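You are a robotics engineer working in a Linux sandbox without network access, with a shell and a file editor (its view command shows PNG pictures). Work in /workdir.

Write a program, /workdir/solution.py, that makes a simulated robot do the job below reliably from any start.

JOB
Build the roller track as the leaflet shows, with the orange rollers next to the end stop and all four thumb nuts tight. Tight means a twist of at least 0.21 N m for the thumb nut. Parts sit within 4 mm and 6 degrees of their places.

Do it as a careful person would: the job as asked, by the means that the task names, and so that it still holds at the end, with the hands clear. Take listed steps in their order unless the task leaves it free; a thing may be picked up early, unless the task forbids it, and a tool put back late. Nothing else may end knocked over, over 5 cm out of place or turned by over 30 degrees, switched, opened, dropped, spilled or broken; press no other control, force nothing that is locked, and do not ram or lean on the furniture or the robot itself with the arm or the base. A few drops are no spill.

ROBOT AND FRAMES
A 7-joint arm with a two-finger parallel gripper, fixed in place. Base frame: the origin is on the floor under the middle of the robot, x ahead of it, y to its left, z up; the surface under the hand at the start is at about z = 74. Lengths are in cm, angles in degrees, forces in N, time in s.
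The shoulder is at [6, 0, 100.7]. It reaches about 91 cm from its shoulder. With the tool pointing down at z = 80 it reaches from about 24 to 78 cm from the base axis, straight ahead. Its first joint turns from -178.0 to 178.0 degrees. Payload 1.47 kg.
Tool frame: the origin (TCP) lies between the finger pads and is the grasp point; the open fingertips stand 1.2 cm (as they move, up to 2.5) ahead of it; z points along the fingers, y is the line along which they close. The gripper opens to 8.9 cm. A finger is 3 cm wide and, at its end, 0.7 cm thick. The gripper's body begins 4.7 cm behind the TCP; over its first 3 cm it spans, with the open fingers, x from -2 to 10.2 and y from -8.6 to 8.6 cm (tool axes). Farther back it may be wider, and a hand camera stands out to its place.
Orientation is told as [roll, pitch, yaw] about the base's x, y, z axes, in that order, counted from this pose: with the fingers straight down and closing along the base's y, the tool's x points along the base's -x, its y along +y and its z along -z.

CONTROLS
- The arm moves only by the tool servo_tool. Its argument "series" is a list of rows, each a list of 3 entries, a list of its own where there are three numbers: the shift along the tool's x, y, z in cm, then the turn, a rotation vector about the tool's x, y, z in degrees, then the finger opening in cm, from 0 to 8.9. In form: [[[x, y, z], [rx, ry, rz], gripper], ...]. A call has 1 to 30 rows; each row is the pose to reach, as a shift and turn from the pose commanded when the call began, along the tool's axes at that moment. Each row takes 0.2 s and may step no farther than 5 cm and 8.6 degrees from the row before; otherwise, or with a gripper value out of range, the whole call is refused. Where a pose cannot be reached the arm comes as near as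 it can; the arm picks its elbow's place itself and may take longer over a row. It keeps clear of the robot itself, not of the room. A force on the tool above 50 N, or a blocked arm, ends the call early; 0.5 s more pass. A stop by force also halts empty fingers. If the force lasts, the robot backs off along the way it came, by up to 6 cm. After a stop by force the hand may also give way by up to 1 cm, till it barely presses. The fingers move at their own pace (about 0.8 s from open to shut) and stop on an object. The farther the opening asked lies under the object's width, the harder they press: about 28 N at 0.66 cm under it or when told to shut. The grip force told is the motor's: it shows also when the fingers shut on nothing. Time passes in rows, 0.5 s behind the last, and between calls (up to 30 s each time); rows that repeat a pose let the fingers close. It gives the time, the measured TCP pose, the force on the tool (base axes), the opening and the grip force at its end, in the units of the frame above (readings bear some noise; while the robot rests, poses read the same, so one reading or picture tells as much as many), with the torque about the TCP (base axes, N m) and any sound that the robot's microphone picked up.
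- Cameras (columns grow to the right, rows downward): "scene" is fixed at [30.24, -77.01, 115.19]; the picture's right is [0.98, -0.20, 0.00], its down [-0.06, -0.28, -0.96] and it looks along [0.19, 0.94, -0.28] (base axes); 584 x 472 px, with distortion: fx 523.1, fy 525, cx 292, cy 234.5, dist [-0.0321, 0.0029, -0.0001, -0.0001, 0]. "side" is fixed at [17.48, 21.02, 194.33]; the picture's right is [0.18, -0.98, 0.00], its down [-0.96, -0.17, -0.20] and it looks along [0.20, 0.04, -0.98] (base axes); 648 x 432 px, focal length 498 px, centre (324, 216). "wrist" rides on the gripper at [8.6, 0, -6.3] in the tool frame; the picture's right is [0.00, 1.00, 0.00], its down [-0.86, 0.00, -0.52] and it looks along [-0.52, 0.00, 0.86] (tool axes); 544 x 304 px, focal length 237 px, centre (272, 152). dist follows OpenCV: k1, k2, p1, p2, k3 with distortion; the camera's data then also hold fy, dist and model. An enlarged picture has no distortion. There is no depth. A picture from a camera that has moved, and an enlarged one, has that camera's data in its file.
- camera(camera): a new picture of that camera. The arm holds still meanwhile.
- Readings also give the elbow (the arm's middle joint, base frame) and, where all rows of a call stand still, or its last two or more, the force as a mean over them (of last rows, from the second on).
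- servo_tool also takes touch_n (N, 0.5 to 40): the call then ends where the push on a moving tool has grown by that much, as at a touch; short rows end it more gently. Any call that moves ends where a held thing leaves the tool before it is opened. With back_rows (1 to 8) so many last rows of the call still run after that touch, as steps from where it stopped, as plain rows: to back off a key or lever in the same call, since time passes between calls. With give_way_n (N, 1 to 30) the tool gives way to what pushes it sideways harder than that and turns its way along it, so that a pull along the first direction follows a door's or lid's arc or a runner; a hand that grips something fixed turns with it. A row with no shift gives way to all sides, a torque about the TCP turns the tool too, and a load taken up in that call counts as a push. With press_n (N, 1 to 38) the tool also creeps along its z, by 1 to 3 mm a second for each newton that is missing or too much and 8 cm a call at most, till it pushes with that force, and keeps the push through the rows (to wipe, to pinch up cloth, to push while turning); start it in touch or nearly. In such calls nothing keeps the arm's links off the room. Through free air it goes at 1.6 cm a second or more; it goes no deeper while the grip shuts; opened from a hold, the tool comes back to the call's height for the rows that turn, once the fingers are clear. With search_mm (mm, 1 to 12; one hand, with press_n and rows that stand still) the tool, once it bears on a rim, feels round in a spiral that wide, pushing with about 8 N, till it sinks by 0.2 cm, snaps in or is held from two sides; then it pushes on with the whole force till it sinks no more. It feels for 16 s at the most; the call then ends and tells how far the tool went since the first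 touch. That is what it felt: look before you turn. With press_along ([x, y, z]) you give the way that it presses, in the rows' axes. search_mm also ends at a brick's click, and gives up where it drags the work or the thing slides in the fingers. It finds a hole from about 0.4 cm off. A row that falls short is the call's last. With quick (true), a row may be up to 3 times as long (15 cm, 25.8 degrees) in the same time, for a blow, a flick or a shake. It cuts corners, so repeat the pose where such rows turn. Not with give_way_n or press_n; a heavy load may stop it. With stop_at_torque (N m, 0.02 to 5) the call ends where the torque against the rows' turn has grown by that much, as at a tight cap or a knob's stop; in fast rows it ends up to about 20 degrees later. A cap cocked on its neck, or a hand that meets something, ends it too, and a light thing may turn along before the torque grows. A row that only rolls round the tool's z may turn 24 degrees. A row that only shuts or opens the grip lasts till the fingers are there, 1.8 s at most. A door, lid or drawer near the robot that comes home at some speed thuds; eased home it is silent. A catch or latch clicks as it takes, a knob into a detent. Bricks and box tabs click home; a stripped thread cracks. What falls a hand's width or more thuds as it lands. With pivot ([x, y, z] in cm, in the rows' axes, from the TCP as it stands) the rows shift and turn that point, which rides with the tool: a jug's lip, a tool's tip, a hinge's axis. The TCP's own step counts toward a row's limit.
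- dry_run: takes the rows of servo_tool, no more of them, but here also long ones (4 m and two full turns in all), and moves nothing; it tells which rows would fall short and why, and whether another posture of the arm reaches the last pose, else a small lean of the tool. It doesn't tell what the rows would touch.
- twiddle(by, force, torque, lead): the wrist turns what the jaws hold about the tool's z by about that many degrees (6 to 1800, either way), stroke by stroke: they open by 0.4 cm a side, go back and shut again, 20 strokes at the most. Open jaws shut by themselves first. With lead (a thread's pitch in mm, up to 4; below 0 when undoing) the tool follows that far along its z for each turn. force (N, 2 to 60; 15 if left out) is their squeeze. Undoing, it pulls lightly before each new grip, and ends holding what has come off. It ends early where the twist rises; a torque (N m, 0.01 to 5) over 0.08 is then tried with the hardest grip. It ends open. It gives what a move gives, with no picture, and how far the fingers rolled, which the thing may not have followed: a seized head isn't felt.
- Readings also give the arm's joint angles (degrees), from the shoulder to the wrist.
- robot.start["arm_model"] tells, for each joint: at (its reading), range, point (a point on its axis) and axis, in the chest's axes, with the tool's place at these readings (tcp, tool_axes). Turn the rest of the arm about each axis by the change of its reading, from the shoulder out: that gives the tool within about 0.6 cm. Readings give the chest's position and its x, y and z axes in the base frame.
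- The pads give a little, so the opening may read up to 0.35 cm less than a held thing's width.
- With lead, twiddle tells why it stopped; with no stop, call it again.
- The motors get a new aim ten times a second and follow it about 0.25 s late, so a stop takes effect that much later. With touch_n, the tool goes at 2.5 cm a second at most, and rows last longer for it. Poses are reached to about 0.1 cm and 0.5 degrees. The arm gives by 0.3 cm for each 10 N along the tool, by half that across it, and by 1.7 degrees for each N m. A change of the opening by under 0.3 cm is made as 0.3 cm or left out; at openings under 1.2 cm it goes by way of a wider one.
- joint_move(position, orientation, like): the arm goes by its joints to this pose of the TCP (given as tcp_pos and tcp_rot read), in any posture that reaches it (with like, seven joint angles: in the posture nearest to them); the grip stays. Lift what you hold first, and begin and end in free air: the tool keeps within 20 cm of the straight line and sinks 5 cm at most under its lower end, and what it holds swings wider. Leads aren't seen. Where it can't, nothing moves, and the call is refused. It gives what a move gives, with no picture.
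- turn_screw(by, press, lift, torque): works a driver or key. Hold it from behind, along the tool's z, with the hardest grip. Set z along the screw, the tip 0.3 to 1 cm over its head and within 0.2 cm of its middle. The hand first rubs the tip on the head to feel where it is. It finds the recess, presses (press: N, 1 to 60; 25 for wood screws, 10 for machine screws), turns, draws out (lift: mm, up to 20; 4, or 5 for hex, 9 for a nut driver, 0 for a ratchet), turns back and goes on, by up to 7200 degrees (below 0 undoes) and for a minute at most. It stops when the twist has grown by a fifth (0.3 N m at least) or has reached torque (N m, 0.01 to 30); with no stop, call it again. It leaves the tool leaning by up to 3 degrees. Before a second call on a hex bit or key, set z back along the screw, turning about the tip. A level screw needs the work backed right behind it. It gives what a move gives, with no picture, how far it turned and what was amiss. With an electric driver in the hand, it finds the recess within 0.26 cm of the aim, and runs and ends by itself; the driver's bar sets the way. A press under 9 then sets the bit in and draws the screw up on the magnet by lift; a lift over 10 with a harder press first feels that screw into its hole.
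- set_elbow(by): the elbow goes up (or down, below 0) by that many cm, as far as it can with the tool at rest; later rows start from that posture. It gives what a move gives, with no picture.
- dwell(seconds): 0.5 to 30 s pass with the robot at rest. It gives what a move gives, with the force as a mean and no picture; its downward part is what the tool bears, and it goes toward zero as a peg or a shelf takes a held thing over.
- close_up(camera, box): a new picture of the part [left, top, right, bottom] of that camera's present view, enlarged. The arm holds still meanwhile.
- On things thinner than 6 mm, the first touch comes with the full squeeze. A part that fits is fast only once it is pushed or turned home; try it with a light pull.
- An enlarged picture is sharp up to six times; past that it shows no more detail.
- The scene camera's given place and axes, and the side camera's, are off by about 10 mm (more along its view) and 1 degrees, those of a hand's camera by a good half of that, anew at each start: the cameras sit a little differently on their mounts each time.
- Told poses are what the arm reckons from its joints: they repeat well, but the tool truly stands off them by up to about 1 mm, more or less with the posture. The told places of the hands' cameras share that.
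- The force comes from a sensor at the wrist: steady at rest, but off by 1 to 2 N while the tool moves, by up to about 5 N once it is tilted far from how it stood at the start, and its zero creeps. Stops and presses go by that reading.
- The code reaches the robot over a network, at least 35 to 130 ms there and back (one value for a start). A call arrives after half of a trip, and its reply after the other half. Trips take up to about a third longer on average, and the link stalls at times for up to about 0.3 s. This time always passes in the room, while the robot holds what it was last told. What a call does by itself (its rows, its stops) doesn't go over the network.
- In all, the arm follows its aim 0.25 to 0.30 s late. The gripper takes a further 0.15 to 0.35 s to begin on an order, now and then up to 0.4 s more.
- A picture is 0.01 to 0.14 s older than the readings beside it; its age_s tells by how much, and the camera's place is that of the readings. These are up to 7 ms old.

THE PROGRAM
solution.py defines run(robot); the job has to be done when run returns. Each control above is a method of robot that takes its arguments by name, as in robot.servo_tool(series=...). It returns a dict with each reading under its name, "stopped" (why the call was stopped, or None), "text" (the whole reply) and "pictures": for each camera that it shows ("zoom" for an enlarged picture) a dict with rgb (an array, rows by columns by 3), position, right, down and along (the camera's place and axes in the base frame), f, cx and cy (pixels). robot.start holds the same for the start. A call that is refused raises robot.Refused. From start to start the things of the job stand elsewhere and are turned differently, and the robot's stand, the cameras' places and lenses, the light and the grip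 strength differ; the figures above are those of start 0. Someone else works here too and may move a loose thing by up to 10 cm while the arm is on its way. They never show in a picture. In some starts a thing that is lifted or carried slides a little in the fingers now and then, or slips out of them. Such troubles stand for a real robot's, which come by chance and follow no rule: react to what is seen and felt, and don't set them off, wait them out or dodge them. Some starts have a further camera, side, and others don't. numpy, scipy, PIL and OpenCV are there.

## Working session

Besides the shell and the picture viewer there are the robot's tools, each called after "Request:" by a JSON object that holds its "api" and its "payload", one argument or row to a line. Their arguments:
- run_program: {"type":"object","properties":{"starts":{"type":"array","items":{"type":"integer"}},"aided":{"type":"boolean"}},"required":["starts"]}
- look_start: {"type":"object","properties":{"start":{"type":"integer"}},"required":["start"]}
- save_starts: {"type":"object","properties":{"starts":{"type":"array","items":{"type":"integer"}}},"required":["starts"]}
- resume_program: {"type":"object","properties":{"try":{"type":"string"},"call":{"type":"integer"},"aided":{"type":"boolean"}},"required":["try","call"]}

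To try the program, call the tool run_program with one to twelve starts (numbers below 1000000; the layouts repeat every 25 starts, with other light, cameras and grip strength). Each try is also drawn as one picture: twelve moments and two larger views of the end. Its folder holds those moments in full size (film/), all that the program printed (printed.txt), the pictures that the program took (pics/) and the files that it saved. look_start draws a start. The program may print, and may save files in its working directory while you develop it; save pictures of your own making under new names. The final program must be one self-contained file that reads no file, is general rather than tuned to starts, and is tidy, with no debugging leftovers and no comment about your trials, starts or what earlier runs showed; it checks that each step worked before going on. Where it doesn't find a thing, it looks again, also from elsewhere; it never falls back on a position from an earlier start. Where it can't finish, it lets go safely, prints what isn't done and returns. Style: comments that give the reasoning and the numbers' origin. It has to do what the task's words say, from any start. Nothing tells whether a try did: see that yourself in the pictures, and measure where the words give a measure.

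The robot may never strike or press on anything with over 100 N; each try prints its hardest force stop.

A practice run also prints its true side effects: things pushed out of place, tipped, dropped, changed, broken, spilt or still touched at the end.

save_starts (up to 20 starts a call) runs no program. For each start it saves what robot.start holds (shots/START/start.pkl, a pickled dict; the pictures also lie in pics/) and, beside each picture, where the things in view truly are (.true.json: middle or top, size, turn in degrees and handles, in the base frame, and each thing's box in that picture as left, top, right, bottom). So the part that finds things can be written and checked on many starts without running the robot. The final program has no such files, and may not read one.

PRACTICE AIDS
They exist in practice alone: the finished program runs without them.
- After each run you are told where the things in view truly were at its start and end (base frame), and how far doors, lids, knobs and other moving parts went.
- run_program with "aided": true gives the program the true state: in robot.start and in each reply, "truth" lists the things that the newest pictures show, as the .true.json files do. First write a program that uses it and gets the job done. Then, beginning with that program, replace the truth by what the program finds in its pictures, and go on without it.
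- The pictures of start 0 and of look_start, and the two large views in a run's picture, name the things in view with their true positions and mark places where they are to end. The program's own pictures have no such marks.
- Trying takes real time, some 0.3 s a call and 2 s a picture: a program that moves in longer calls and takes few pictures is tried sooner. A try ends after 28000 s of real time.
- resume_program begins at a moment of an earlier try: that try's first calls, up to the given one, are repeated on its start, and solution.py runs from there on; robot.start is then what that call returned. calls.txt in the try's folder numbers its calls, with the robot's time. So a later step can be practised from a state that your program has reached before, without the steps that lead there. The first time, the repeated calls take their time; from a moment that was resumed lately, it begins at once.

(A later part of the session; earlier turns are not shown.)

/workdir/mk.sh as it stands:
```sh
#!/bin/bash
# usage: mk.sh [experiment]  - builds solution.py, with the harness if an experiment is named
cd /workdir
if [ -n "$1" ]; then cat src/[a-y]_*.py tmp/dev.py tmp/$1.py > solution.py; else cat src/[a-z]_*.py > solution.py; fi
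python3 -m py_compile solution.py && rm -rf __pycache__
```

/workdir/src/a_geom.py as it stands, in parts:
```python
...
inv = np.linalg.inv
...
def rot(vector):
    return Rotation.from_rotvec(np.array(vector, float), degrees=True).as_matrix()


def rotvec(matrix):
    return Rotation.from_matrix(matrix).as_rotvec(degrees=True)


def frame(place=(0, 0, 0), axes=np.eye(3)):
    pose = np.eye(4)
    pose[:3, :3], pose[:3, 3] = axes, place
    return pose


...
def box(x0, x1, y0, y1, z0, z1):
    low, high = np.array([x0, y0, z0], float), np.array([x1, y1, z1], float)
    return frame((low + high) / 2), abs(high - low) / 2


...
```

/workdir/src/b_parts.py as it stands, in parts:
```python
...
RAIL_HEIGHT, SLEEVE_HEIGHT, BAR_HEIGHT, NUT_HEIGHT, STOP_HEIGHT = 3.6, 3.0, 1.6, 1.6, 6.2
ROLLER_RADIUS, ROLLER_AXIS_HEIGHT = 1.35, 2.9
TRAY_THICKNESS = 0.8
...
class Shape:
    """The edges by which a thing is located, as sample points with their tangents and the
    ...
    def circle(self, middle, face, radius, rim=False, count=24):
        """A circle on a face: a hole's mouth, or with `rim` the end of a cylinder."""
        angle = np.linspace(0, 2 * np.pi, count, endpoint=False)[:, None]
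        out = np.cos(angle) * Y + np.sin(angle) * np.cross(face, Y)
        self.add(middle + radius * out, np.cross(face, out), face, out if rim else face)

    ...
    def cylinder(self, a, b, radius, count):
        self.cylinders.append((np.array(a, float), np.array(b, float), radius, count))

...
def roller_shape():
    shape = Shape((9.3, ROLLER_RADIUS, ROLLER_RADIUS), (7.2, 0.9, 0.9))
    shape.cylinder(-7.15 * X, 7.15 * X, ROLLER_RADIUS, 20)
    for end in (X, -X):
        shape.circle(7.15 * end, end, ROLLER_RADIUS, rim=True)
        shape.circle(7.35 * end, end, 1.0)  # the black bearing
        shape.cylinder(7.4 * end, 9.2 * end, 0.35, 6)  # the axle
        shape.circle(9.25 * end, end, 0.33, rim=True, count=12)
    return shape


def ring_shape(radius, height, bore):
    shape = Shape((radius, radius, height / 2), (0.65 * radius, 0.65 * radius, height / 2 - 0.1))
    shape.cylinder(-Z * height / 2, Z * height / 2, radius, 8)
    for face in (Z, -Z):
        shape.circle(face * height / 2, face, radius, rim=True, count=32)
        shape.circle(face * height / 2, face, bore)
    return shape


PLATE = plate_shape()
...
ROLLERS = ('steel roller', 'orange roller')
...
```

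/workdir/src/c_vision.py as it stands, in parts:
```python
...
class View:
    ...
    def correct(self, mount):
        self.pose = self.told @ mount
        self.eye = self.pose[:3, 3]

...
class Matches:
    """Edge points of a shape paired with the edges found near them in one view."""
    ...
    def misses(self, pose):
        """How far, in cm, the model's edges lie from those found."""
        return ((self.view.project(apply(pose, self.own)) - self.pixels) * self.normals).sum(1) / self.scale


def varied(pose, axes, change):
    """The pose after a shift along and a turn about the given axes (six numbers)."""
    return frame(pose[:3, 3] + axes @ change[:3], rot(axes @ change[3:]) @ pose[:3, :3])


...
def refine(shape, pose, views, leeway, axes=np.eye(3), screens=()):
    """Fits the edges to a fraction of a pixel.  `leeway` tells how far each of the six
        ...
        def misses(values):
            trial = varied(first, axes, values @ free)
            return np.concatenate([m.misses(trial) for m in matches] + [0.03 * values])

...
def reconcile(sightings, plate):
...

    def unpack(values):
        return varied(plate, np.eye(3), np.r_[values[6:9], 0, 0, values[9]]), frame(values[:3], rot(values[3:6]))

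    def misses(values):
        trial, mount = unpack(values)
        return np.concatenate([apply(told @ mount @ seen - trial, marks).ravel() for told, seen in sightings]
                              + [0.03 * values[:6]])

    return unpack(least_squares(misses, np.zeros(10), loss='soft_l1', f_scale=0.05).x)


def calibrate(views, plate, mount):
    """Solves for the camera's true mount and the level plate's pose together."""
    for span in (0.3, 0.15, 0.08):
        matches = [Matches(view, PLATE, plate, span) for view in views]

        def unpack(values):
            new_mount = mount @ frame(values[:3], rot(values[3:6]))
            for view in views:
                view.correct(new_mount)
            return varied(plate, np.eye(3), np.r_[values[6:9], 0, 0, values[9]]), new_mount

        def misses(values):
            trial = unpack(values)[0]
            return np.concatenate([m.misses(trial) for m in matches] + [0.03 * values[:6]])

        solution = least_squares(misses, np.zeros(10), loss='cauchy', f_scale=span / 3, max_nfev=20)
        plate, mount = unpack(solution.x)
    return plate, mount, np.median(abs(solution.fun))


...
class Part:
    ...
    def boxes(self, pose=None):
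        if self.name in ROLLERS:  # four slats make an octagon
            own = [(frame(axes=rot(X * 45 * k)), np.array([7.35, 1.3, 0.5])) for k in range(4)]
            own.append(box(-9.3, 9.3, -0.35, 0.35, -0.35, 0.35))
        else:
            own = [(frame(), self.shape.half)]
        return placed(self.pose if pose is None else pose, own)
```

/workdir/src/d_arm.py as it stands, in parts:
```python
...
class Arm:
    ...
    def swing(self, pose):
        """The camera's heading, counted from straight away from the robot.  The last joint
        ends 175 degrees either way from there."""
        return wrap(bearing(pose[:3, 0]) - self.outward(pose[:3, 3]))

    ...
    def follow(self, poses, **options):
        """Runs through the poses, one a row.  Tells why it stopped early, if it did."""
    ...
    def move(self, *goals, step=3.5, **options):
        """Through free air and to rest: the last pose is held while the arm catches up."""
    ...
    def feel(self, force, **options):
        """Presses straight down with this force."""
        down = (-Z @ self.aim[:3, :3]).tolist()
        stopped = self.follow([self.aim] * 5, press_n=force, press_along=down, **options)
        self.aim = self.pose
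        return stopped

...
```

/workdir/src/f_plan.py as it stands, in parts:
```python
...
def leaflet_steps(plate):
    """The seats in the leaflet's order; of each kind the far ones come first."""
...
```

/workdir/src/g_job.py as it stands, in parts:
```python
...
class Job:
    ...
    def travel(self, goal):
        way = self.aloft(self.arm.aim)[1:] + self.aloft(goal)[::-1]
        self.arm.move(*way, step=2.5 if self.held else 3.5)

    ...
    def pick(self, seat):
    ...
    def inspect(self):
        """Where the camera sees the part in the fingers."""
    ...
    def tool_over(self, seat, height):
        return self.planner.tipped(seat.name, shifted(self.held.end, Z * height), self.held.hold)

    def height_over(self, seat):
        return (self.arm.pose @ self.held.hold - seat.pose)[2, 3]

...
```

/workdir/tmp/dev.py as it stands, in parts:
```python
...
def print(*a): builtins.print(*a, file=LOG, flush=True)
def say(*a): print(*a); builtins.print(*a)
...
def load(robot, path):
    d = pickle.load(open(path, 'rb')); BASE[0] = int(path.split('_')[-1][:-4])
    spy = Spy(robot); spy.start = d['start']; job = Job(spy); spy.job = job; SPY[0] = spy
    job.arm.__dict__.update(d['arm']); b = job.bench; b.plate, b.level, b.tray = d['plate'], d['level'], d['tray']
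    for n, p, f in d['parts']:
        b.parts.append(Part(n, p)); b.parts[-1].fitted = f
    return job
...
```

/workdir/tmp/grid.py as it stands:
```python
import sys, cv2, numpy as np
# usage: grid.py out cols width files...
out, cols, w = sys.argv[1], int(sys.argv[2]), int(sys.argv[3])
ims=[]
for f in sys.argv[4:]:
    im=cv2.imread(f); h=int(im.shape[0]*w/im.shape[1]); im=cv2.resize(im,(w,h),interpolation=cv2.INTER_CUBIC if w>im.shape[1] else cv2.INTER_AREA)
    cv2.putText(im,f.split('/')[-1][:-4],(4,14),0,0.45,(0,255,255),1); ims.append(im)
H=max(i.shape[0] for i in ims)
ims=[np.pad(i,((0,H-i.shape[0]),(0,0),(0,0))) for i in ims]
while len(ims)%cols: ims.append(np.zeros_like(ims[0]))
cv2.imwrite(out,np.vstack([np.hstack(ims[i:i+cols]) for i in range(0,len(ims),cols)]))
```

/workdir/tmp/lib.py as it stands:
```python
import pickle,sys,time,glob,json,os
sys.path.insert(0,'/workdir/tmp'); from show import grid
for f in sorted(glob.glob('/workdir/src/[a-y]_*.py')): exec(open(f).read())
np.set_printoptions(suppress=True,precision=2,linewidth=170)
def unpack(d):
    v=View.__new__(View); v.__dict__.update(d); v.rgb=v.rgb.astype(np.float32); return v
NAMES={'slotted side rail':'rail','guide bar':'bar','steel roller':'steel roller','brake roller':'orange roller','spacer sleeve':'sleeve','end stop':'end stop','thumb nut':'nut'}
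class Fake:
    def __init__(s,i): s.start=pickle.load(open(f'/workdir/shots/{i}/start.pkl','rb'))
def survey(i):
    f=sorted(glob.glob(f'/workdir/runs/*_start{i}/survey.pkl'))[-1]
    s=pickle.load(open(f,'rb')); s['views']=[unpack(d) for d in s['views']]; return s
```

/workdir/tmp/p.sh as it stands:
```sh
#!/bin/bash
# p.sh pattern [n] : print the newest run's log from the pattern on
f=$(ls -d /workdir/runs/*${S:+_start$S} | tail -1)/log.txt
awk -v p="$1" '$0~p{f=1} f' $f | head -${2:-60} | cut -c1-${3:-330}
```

View /workdir/tmp/g.png

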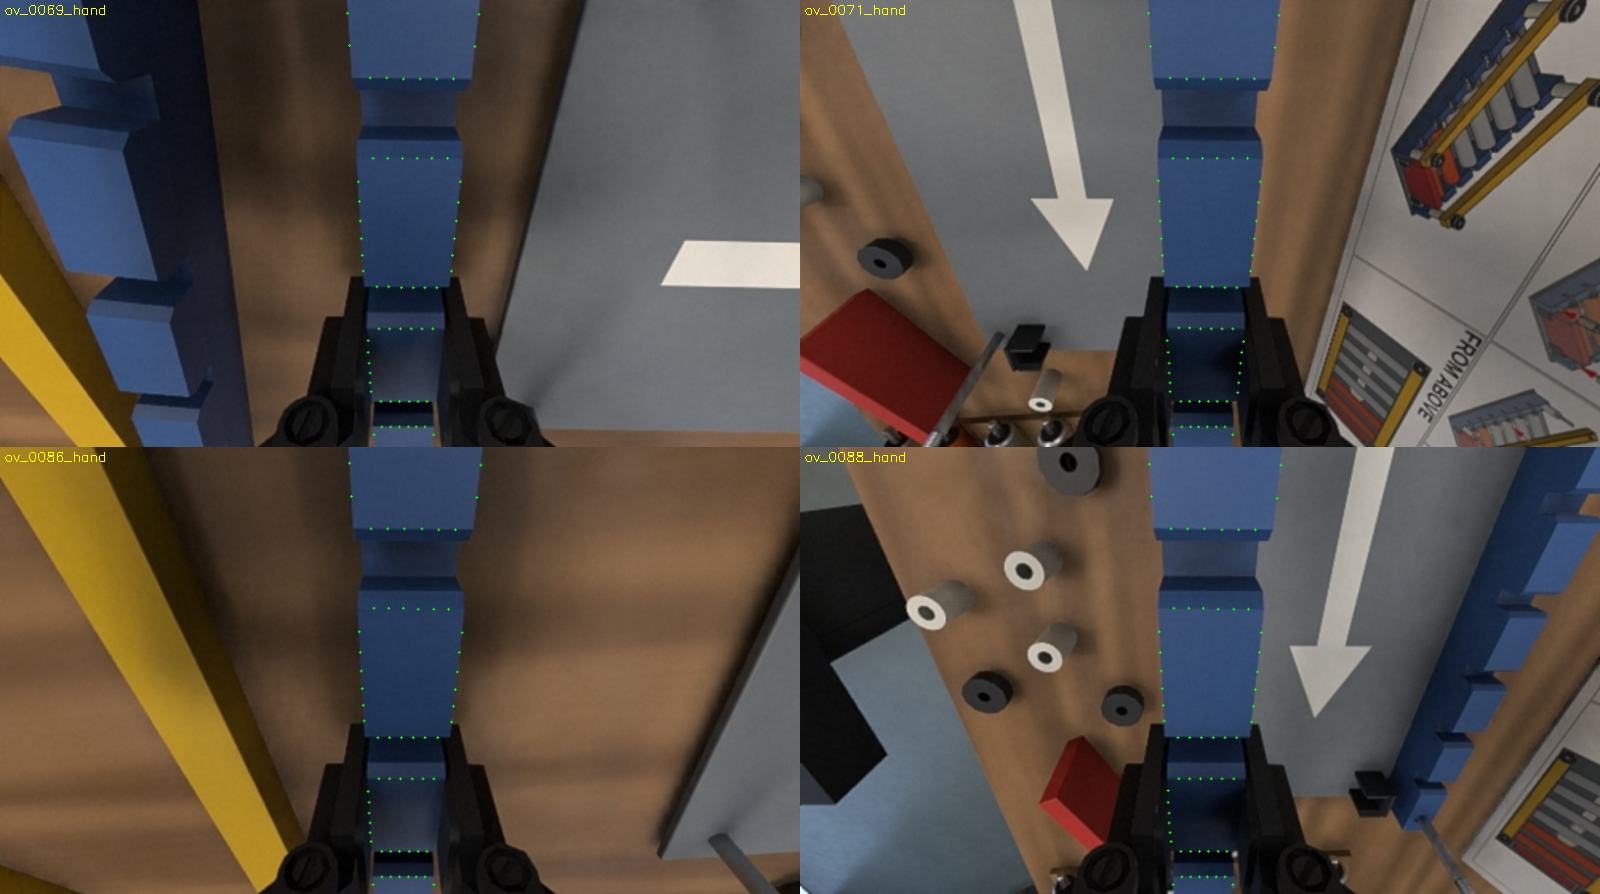

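```bash
cd /workdir/runs/012_start2 && python3 ../../tmp/grid.py ../../tmp/g.png 2 900 ov_0115_hand.jpg ov_0155_hand.jpg ov_0174_hand.jpg ov_0219_hand.jpg ov_0179_seat.jpg ov_0224_seat.jpg
```

```text
(no output)
```

View /workdir/tmp/g.png

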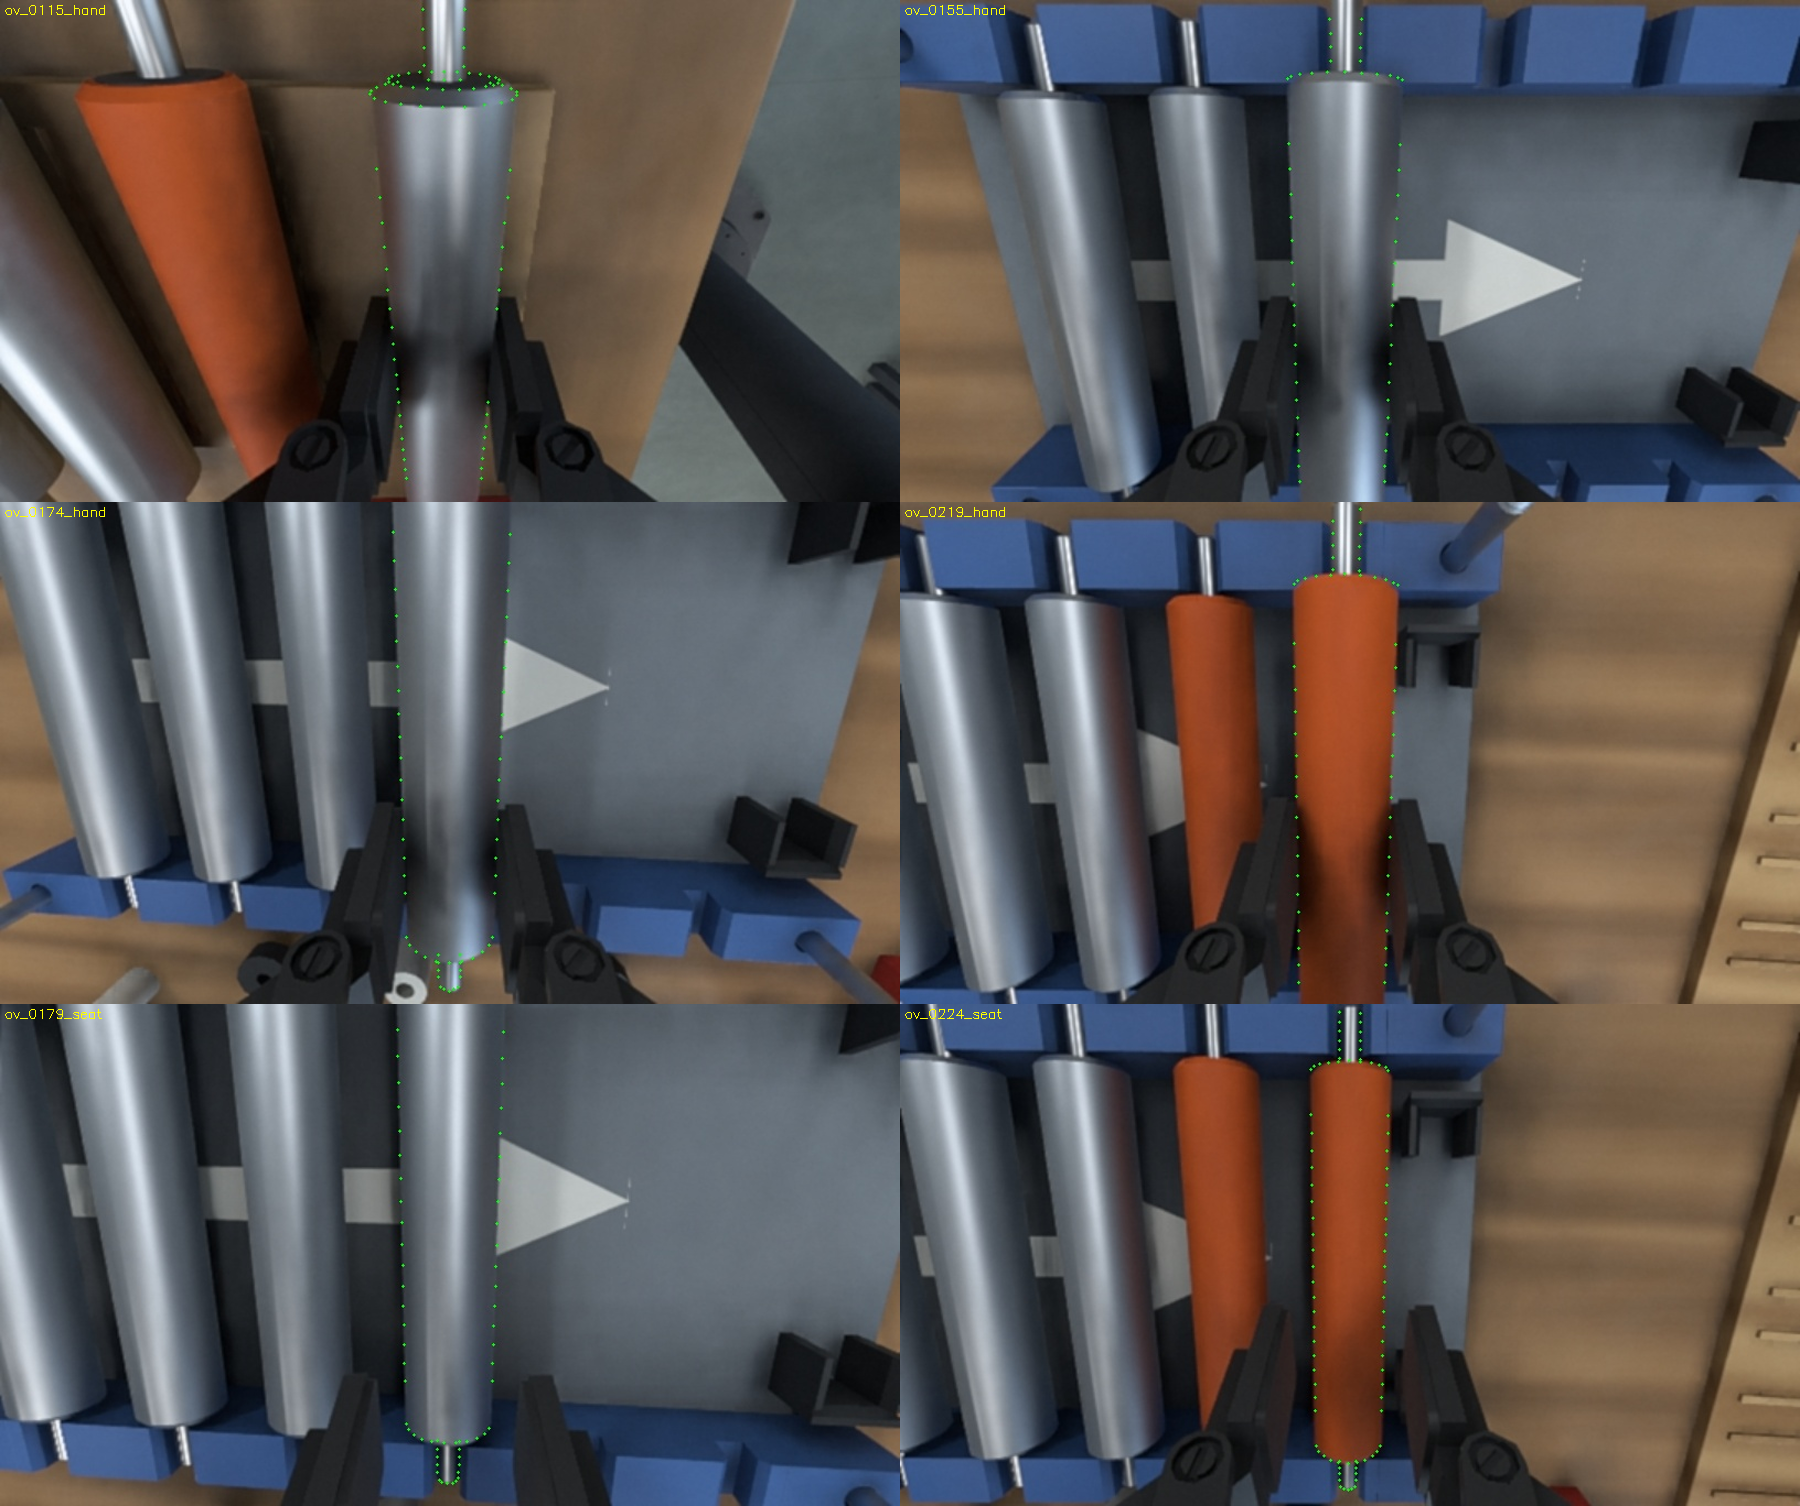

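```bash
cd /workdir && cat > tmp/t12.py <<'EOF'
exec(open('/workdir/tmp/lib.py').read())
D=[]
for f in sorted(glob.glob('runs/012_start2/hand_*.pkl')):
    n,h,v=pickle.load(open(f,'rb'))
    if n in ROLLERS: D.append((h,unpack(v)))
def mk(R,e,rb,eb,rp,ep,only=None):
    shape = Shape((9.3, R, R), (7.2, 0.9, 0.9))
    if only in(None,'body'): shape.cylinder(-e * X, e * X, R, 20)
    for end in (X, -X):
        if only in(None,'rim'):shape.circle(e * end, end, R, rim=True)
        if only in(None,'bear'):shape.circle(eb * end, end, rb)
        if only in(None,'pin'):shape.cylinder(7.5 * end, 9.1 * end, rp, 6)
        if only in(None,'tip'):shape.circle(ep * end, end, rp, rim=True, count=12)
    return shape
def score(sh,zero=True):
    out=[];q=[]
    for h,v in D:
        p,k=refine(sh,v.tool@h,[v],(0.3,0.1,0.3,0.5,2,0.5),v.tool[:3,:3]); d=inv(v.tool@h)@p
        out.append(np.r_[d[:3,3],rotvec(d[:3,:3])[1]]); q.append(k)
    return f'mean {np.mean(out,0)} sd {np.std(out,0)} q {np.mean(q):.2f}'
for R in (1.35,1.38,1.4,1.42):
    for e in (7.1,7.15,7.2): print(R,e,score(mk(R,e,1.0,7.35,0.25,9.3)))
for rp in (0.22,0.25,0.28): print('rp',rp,score(mk(1.39,7.15,1.0,7.35,rp,9.3)))
for rb in (0.9,1.0,1.1,1.2): 
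  for eb in (7.3,7.35,7.4): print('rb',rb,eb,score(mk(1.39,7.15,rb,eb,0.25,9.3)))
EOF
python3 tmp/t12.py
```

```text
1.35 7.1 mean [ 0.01 -0.02  0.33 -0.02] sd [0.1  0.01 0.09 0.95] q 0.78
1.35 7.15 mean [ 0.02 -0.02  0.33  0.07] sd [0.14 0.01 0.08 1.36] q 0.81
1.35 7.2 mean [ 0.04 -0.02  0.31  0.94] sd [0.17 0.02 0.11 1.74] q 0.72
1.38 7.1 mean [-0.01 -0.02  0.14 -0.05] sd [0.06 0.01 0.06 0.84] q 0.77
1.38 7.15 mean [-0.   -0.02  0.13  0.1 ] sd [0.09 0.01 0.05 1.34] q 0.80
1.38 7.2 mean [ 0.02 -0.02  0.12  0.85] sd [0.12 0.02 0.1  1.81] q 0.72
1.4 7.1 mean [-0.02 -0.02  0.01 -0.05] sd [0.04 0.01 0.04 0.75] q 0.75
1.4 7.15 mean [-0.01 -0.02  0.02  0.13] sd [0.07 0.01 0.04 1.45] q 0.77
1.4 7.2 mean [ 0.02 -0.01  0.01  0.64] sd [0.09 0.02 0.08 1.98] q 0.70
1.42 7.1 mean [-0.02 -0.02 -0.13  0.26] sd [0.07 0.01 0.04 1.24] q 0.73
1.42 7.15 mean [-0.02 -0.02 -0.11  0.11] sd [0.06 0.02 0.06 1.49] q 0.75
1.42 7.2 mean [ 0.   -0.01 -0.12  1.08] sd [0.07 0.02 0.12 1.92] q 0.69
rp 0.22 mean [ 0.   -0.02  0.08  0.11] sd [0.09 0.01 0.04 1.3 ] q 0.80
rp 0.25 mean [-0.01 -0.02  0.08  0.1 ] sd [0.08 0.01 0.04 1.48] q 0.78
rp 0.28 mean [-0.01 -0.02  0.04  0.33] sd [0.06 0.02 0.05 1.76] q 0.79
rb 0.9 7.3 mean [-0.02 -0.02  0.08  0.49] sd [0.08 0.01 0.05 1.16] q 0.74
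rb 0.9 7.35 mean [-0.01 -0.02  0.09  0.15] sd [0.08 0.01 0.05 1.45] q 0.72
rb 0.9 7.4 mean [-0.02 -0.02  0.06  0.71] sd [0.08 0.02 0.08 1.15] q 0.72
rb 1.0 7.3 mean [ 0.02 -0.02  0.1  -0.03] sd [0.08 0.01 0.05 1.64] q 0.75
rb 1.0 7.35 mean [-0.01 -0.02  0.08  0.1 ] sd [0.08 0.01 0.04 1.48] q 0.78
rb 1.0 7.4 mean [-0.03 -0.02  0.07  0.53] sd [0.09 0.01 0.08 1.29] q 0.75
rb 1.1 7.3 mean [ 0.01 -0.02  0.09  0.26] sd [0.07 0.01 0.05 1.35] q 0.72
rb 1.1 7.35 mean [-0.01 -0.02  0.09  0.27] sd [0.08 0.01 0.05 1.33] q 0.79
rb 1.1 7.4 mean [-0.03 -0.02  0.08  0.42] sd [0.09 0.01 0.05 1.22] q 0.79
rb 1.2 7.3 mean [ 0.   -0.02  0.08  0.74] sd [0.08 0.01 0.06 0.97] q 0.72
rb 1.2 7.35 mean [-0.02 -0.02  0.08  0.52] sd [0.08 0.01 0.05 1.14] q 0.79
rb 1.2 7.4 mean [-0.04 -0.02  0.08  0.64] sd [0.09 0.01 0.05 1.04] q 0.77
```

```bash
cd /workdir && cat > tmp/t13.py <<'EOF'
exec(open('/workdir/tmp/t12.py').read().split('for R in')[0])
P=dict(R=1.4,e=7.1,rb=1.1,eb=7.3,rp=0.25,ep=9.3)
poses=[]
for h,v in D: poses.append(refine(mk(**P),v.tool@h,[v],(0.03,0.1,0.03,0.2,0.3,0.5),v.tool[:3,:3])[0])
def q(only,**k):
    sh=mk(**{**P,**k},only=only); g=e=0
    for p,(h,v) in zip(poses,D):
        m=Matches(v,sh,p,0.07); g+=(abs(m.misses(p))<0.025).sum(); e+=m.expected
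    return round(g/e,2)
for e in (7.0,7.05,7.1,7.15,7.2): print('rim',e,q('rim',e=e))
for rp in (0.2,0.23,0.25,0.27,0.3,0.33): print('pin',rp,q('pin',rp=rp))
for ep in (9.1,9.2,9.25,9.3,9.35): print('tip',ep,q('tip',ep=ep))
for rb in (0.9,1.0,1.1,1.2,1.25): print('bear',rb,[q('bear',rb=rb,eb=eb) for eb in (7.2,7.25,7.3,7.35,7.4)])
print('body',q('body'))
EOF
python3 tmp/t13.py
```

```text
rim 7.0 0.18
rim 7.05 0.25
rim 7.1 0.62
rim 7.15 0.17
rim 7.2 0.13
pin 0.2 0.17
pin 0.23 0.24
pin 0.25 0.24
pin 0.27 0.29
pin 0.3 0.19
pin 0.33 0.16
tip 9.1 0.0
tip 9.2 0.0
tip 9.25 0.0
tip 9.3 0.6
tip 9.35 0.5
bear 0.9 [np.float64(0.11), np.float64(0.31), np.float64(0.08), np.float64(0.38), np.float64(0.17)]
bear 1.0 [np.float64(0.01), np.float64(0.19), np.float64(0.49), np.float64(0.21), np.float64(0.05)]
bear 1.1 [np.float64(0.03), np.float64(0.05), np.float64(0.76), np.float64(0.1), np.float64(0.08)]
bear 1.2 [np.float64(0.03), np.float64(0.16), np.float64(0.52), np.float64(0.17), np.float64(0.08)]
bear 1.25 [np.float64(0.12), np.float64(0.2), np.float64(0.26), np.float64(0.31), np.float64(0.12)]
body 0.78
```

```bash
cd /workdir && python3 - <<'EOF'
s=open('src/b_parts.py').read()
old=s[s.index("    shape.cylinder(-7.15 * X"):s.index("def ring_shape")]
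s=s.replace(old,'''    shape.cylinder(-7.1 * X, 7.1 * X, 1.4, 24)  # its skin shows a little over the size that is felt
    for end in (X, -X):
        shape.circle(7.1 * end, end, 1.4, rim=True)
        shape.circle(7.3 * end, end, 1.1)  # the black bearing
        shape.cylinder(7.4 * end, 9.2 * end, 0.25, 3)  # the axle
        shape.circle(9.3 * end, end, 0.25, rim=True, count=12)
    return shape


''').replace("ROLLER_AXIS_HEIGHT = 1.35, 2.9","ROLLER_AXIS_HEIGHT = 1.35, 2.7")
open('src/b_parts.py','w').write(s)
s=open('src/c_vision.py').read()
s=s.replace('''    for span in (0.3, 0.15, 0.08):
        matches = [Matches(view, PLATE, plate, span) for view in views]

        def unpack(values):
            new_mount = mount @ frame(values[:3], rot(values[3:6]))
            for view in views:
                view.correct(new_mount)
            return varied(plate, np.eye(3), np.r_[values[6:9], 0, 0, values[9]]), new_mount

        def misses(values):
            trial = unpack(values)[0]
            return np.concatenate([m.misses(trial) for m in matches] + [0.03 * values[:6]])

''','''    def unpack(values):
        new_mount = mount @ frame(values[:3], rot(values[3:6]))
        for view in views:
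            view.correct(new_mount)
        return varied(plate, np.eye(3), np.r_[values[6:9], 0, 0, values[9]]), new_mount

    def misses(values):
        trial = unpack(values)[0]
        return np.concatenate([m.misses(trial) for m in matches] + [0.03 * values[:6]])

    unpack(np.zeros(10))
    for span in (0.3, 0.15, 0.08):
        matches = [Matches(view, PLATE, plate, span) for view in views]
''')
s=s.replace("box(-9.3, 9.3, -0.35, 0.35, -0.35, 0.35)","box(-9.3, 9.3, -0.25, 0.25, -0.25, 0.25)")
open('src/c_vision.py','w').write(s)
EOF
cat > tmp/x3.py <<'EOF'
def run(robot):
    job = load(robot, '/workdir/runs/012_start2/state_356.pkl'); arm=job.arm
    seat = leaflet_steps(job.bench.plate)[17]
    job.pick(seat); g=job.held
    job.travel(job.tool_over(seat, seat.rise+0.7)[0]); job.inspect()
    arm.move(job.tool_over(seat, seat.rise+0.4)[0])
    arm.follow([job.tool_over(seat,h)[0] for h in np.arange(seat.rise+0.3,0,-0.1)], touch_n=4)
    say('h',job.height_over(seat))
    job.inspect()
    arm.feel(5)
    say('h',job.height_over(seat))
    for k in range(3):
        arm.reading=arm.robot.twiddle(by=360, lead=1.25, torque=0.3); arm.aim=arm.pose
        say('h',job.height_over(seat), arm.swing(arm.pose), arm.reading['text'].split('\n')[-3:])
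        job.inspect()
EOF
./mk.sh x3
```

```text
(no output)
```

Request:
{"api": "resume_program", "payload": {
  "try": "runs/012_start2",
  "call": 356,
  "aided": true
}}

```text
start 2: the program ran to its end; ended at 777 s after 23 calls; force stops 0; side effects: none; picture: runs/013_start2/film.png
truly, at the start (base frame, cm): slotted side rail middle [63.1, 14.5, 75.8], turned 179.0 degrees; guide bar middle [62.5, 25.2, 74.8], turned 0.0 degrees; slotted side rail middle [63.3, 19.2, 75.8], turned 0.0 degrees; guide bar middle [58.5, 38.4, 74.8], turned 146.0 degrees; steel roller middle [49.4, -44.7, 76.2], turned 0.0 degrees; steel roller middle [60.2, -45.5, 76.2], turned 0.0 degrees; steel roller middle [65.6, -45.8, 76.2], turned 0.0 degrees; steel roller middle [76.4, -46.5, 76.2], turned 0.0 degrees; brake roller middle [54.8, -45.1, 76.2], turned 0.0 degrees; brake roller middle [71.0, -46.2, 76.2], turned 0.0 degrees; spacer sleeve middle [50.9, 7.5, 75.5], turned -76.0 degrees; spacer sleeve middle [42.7, -10.1, 75.5], turned 160.0 degrees; spacer sleeve middle [51.3, -26.2, 75.5], turned 17.0 degrees; spacer sleeve middle [54.9, -8.9, 75.5], turned 0.0 degrees; end stop middle [50.0, -31.8, 77.1], turned -91.0 degrees; thumb nut middle [53.4, -1.2, 74.8], turned -147.0 degrees
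truly, at the end (base frame, cm): slotted side rail middle [77.0, -9.0, 76.6], turned 90.0 degrees; guide bar middle [77.0, -9.0, 82.2], turned -90.0 degrees; slotted side rail middle [60.0, -9.0, 76.6], turned -90.0 degrees; guide bar middle [60.0, -9.0, 82.2], turned 90.0 degrees; steel roller middle [68.5, 2.5, 77.5], turned -90.0 degrees; steel roller middle [68.6, -2.1, 77.5], turned -90.0 degrees; steel roller middle [68.5, -6.7, 77.5], turned -90.0 degrees; steel roller middle [68.5, -11.3, 77.5], turned -90.0 degrees; brake roller middle [68.5, -15.9, 77.5], turned -90.0 degrees; brake roller middle [68.4, -20.6, 77.5], turned -90.0 degrees; spacer sleeve middle [77.0, -24.0, 79.9], turned -151.0 degrees; spacer sleeve middle [76.9, 6.0, 79.9], turned -125.0 degrees; spacer sleeve middle [60.0, -24.0, 79.9], turned 32.0 degrees; spacer sleeve middle [60.0, 6.0, 79.9], turned 16.0 degrees; end stop middle [68.5, -24.0, 77.9], turned -90.0 degrees; thumb nut middle [53.4, -1.2, 74.8], turned -147.0 degrees
h 0.6463206056571806
h 0.6363206056571755
h 0.5363329269795685 -96.54154236835852 ['chest axes: [[1.0, 0.0, 0.0], [0.0, 1.0, 0.0], [0.0, 0.0, 1.0]]', 'fingers rolled: 360.0', 'strokes: 3']
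h 0.3963945328409011 -96.68212263218366 ['chest axes: [[1.0, 0.0, 0.0], [0.0, 1.0, 0.0], [0.0, 0.0, 1.0]]', 'fingers rolled: 360.0', 'strokes: 3']
h 0.3167364256225227 -96.4203353433817 ['chest axes: [[1.0, 0.0, 0.0], [0.0, 1.0, 0.0], [0.0, 0.0, 1.0]]', 'fingers rolled: 360.0', 'strokes: 3']
```

```bash
cd /workdir; tmp/p.sh PLAN 40 420
```

```text
PLAN nut at [ -8.79 -22.82   0.  ] c0.3 p-0 s0 r0/0 sw0/84 o4.1
  #6 t681 servo 13  p[ -8.77 -22.81   5.99] F[0.1, -0.6, 0.1] M[0.05, 0.04, 0.0] w4.12 g0.0 J[142, -33, 39, 24] 
  #8 t682 servo 4  p[ -8.8  -22.81   5.54] F[0.0, -0.5, 0.6] M[0.04, 0.01, 0.0] w4.12 g0.1 J[142, -34, 39, 24] 
  #9 t686 servo 12 {'touch_n': 5} p[ -8.81 -22.76   1.99] F[0.2, -0.6, 0.5] M[0.04, 0.05, 0.0] w4.12 g0.1 J[142, -42, 34, 30] 
  #10 t688 servo 4  p[ -8.79 -22.79   1.97] F[-0.1, -0.5, 0.3] M[0.04, 0.01, 0.0] w2.9 g27.6 J[141, -42, 35, 30] 
INSPECT nut [-0.09 -0.02  0.02] [-0.23  0.05  0.  ] q0.83 armerr [ 0.04  0.03 -0.01] [-0.29 -0.48 -0.04] TRUE[ 7.65 -0.94  0.03] yaw-147.0 tilt0
  #12 t694 servo 27  p[-15.05  -8.53  13.35] F[0.2, -0.5, 0.3] M[0.04, 0.05, -0.01] w2.9 g28.2 J[104, -48, 70, -53] 
INSPECT nut [-0.07 -0.01  0.03] [-0.15 -0.14 -0.  ] q0.82 armerr [0.07 0.   0.01] [ 0.12 -0.21 -0.07] TRUE[ -6.59  -7.23 -11.33] yaw-147.0 tilt0
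  #14 t695 servo 4  p[-15.07  -8.49  13.09] F[0.2, -0.6, 0.2] M[0.05, 0.04, -0.01] w2.9 g28.2 J[104, -48, 69, -53] 
  #15 t699 servo 21 {'touch_n': 4} p[-15.01  -8.53  11.67] F[-0.7, -0.4, 0.4] M[0.01, 0.12, 0.01] w2.87 g28.4 J[105, -49, 67, -52] stopped in row 16: the force on the tool changed by as much as was asked; the commanded pose now lies on the row's line, as far along as the tool got
h 0.6463206056571806
INSPECT nut [ 0.06 -0.03  0.17] [-0.21 -0.69 -0.  ] q0.79 armerr [ 0.02  0.01 -0.03] [ 0.08 -0.05  0.05] TRUE[-6.6  -7.17 -9.65] yaw-147.0 tilt0
  #17 t701 servo 5 {'press_n': 5, 'press_along': [0.0, -0.001745328365898309, 0.9999984769132877]} p[-15.01  -8.53  11.66] F[-2.0, -1.1, 3.9] M[0.01, 0.11, 0.02] w2.87 g27.8 J[105, -49, 67, -52] 
h 0.6363206056571755
  #18 t720 twidd 0 {'by': 360, 'lead': 1.25, 'torque': 0.3} p[-15.05  -8.52  11.56] F[0.3, -0.7, 0.7] M[0.06, 0.06, -0.01] w4.29 g0.1 J[106, -34, 59, 119] fingers rolled: 360.0|strokes: 3
h 0.5363329269795685 -96.54154236835852 ['chest axes: [[1.0, 0.0, 0.0], [0.0, 1.0, 0.0], [0.0, 0.0, 1.0]]', 'fingers rolled: 360.0', 'strokes: 3']
INSPECT nut [ 0.04 -0.01  0.09] [ 0.22 -0.26  0.  ] q0.80 armerr [ 0.04 -0.02 -0.03] [-0.12 -0.   -0.06] TRUE[-6.61 -7.15 -9.54] yaw-147.0 tilt0
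  #20 t749 twidd 0 {'by': 360, 'lead': 1.25, 'torque': 0.3} p[-14.99  -8.55  11.42] F[0.3, -0.6, 0.7] M[0.04, 0.06, -0.01] w4.19 g0.0 J[107, -38, 60, 122] fingers rolled: 360.0|strokes: 3
h 0.3963945328409011 -96.68212263218366 ['chest axes: [[1.0, 0.0, 0.0], [0.0, 1.0, 0.0], [0.0, 0.0, 1.0]]', 'fingers rolled: 360.0', 'strokes: 3']
INSPECT nut [-0.03 -0.01  0.1 ] [ 0.   -0.43  0.  ] q0.78 armerr [ 0.07 -0.05 -0.04] [-0.11 -0.03 -0.02] TRUE[-6.62 -7.08 -9.41] yaw-147.0 tilt0
  #22 t777 twidd 0 {'by': 360, 'lead': 1.25, 'torque': 0.3} p[-14.93  -8.56  11.34] F[0.3, -0.4, 0.5] M[0.01, 0.07, 0.0] w4.19 g0.1 J[108, -39, 59, 122] fingers rolled: 360.0|strokes: 3
h 0.3167364256225227 -96.4203353433817 ['chest axes: [[1.0, 0.0, 0.0], [0.0, 1.0, 0.0], [0.0, 0.0, 1.0]]', 'fingers rolled: 360.0', 'strokes: 3']
INSPECT nut [-0.04 -0.    0.07] [-0.24 -0.68 -0.  ] q0.81 armerr [ 0.07 -0.03 -0.03] [-0.02  0.04  0.05] TRUE[-6.63 -7.02 -9.32] yaw-147.0 tilt0
```

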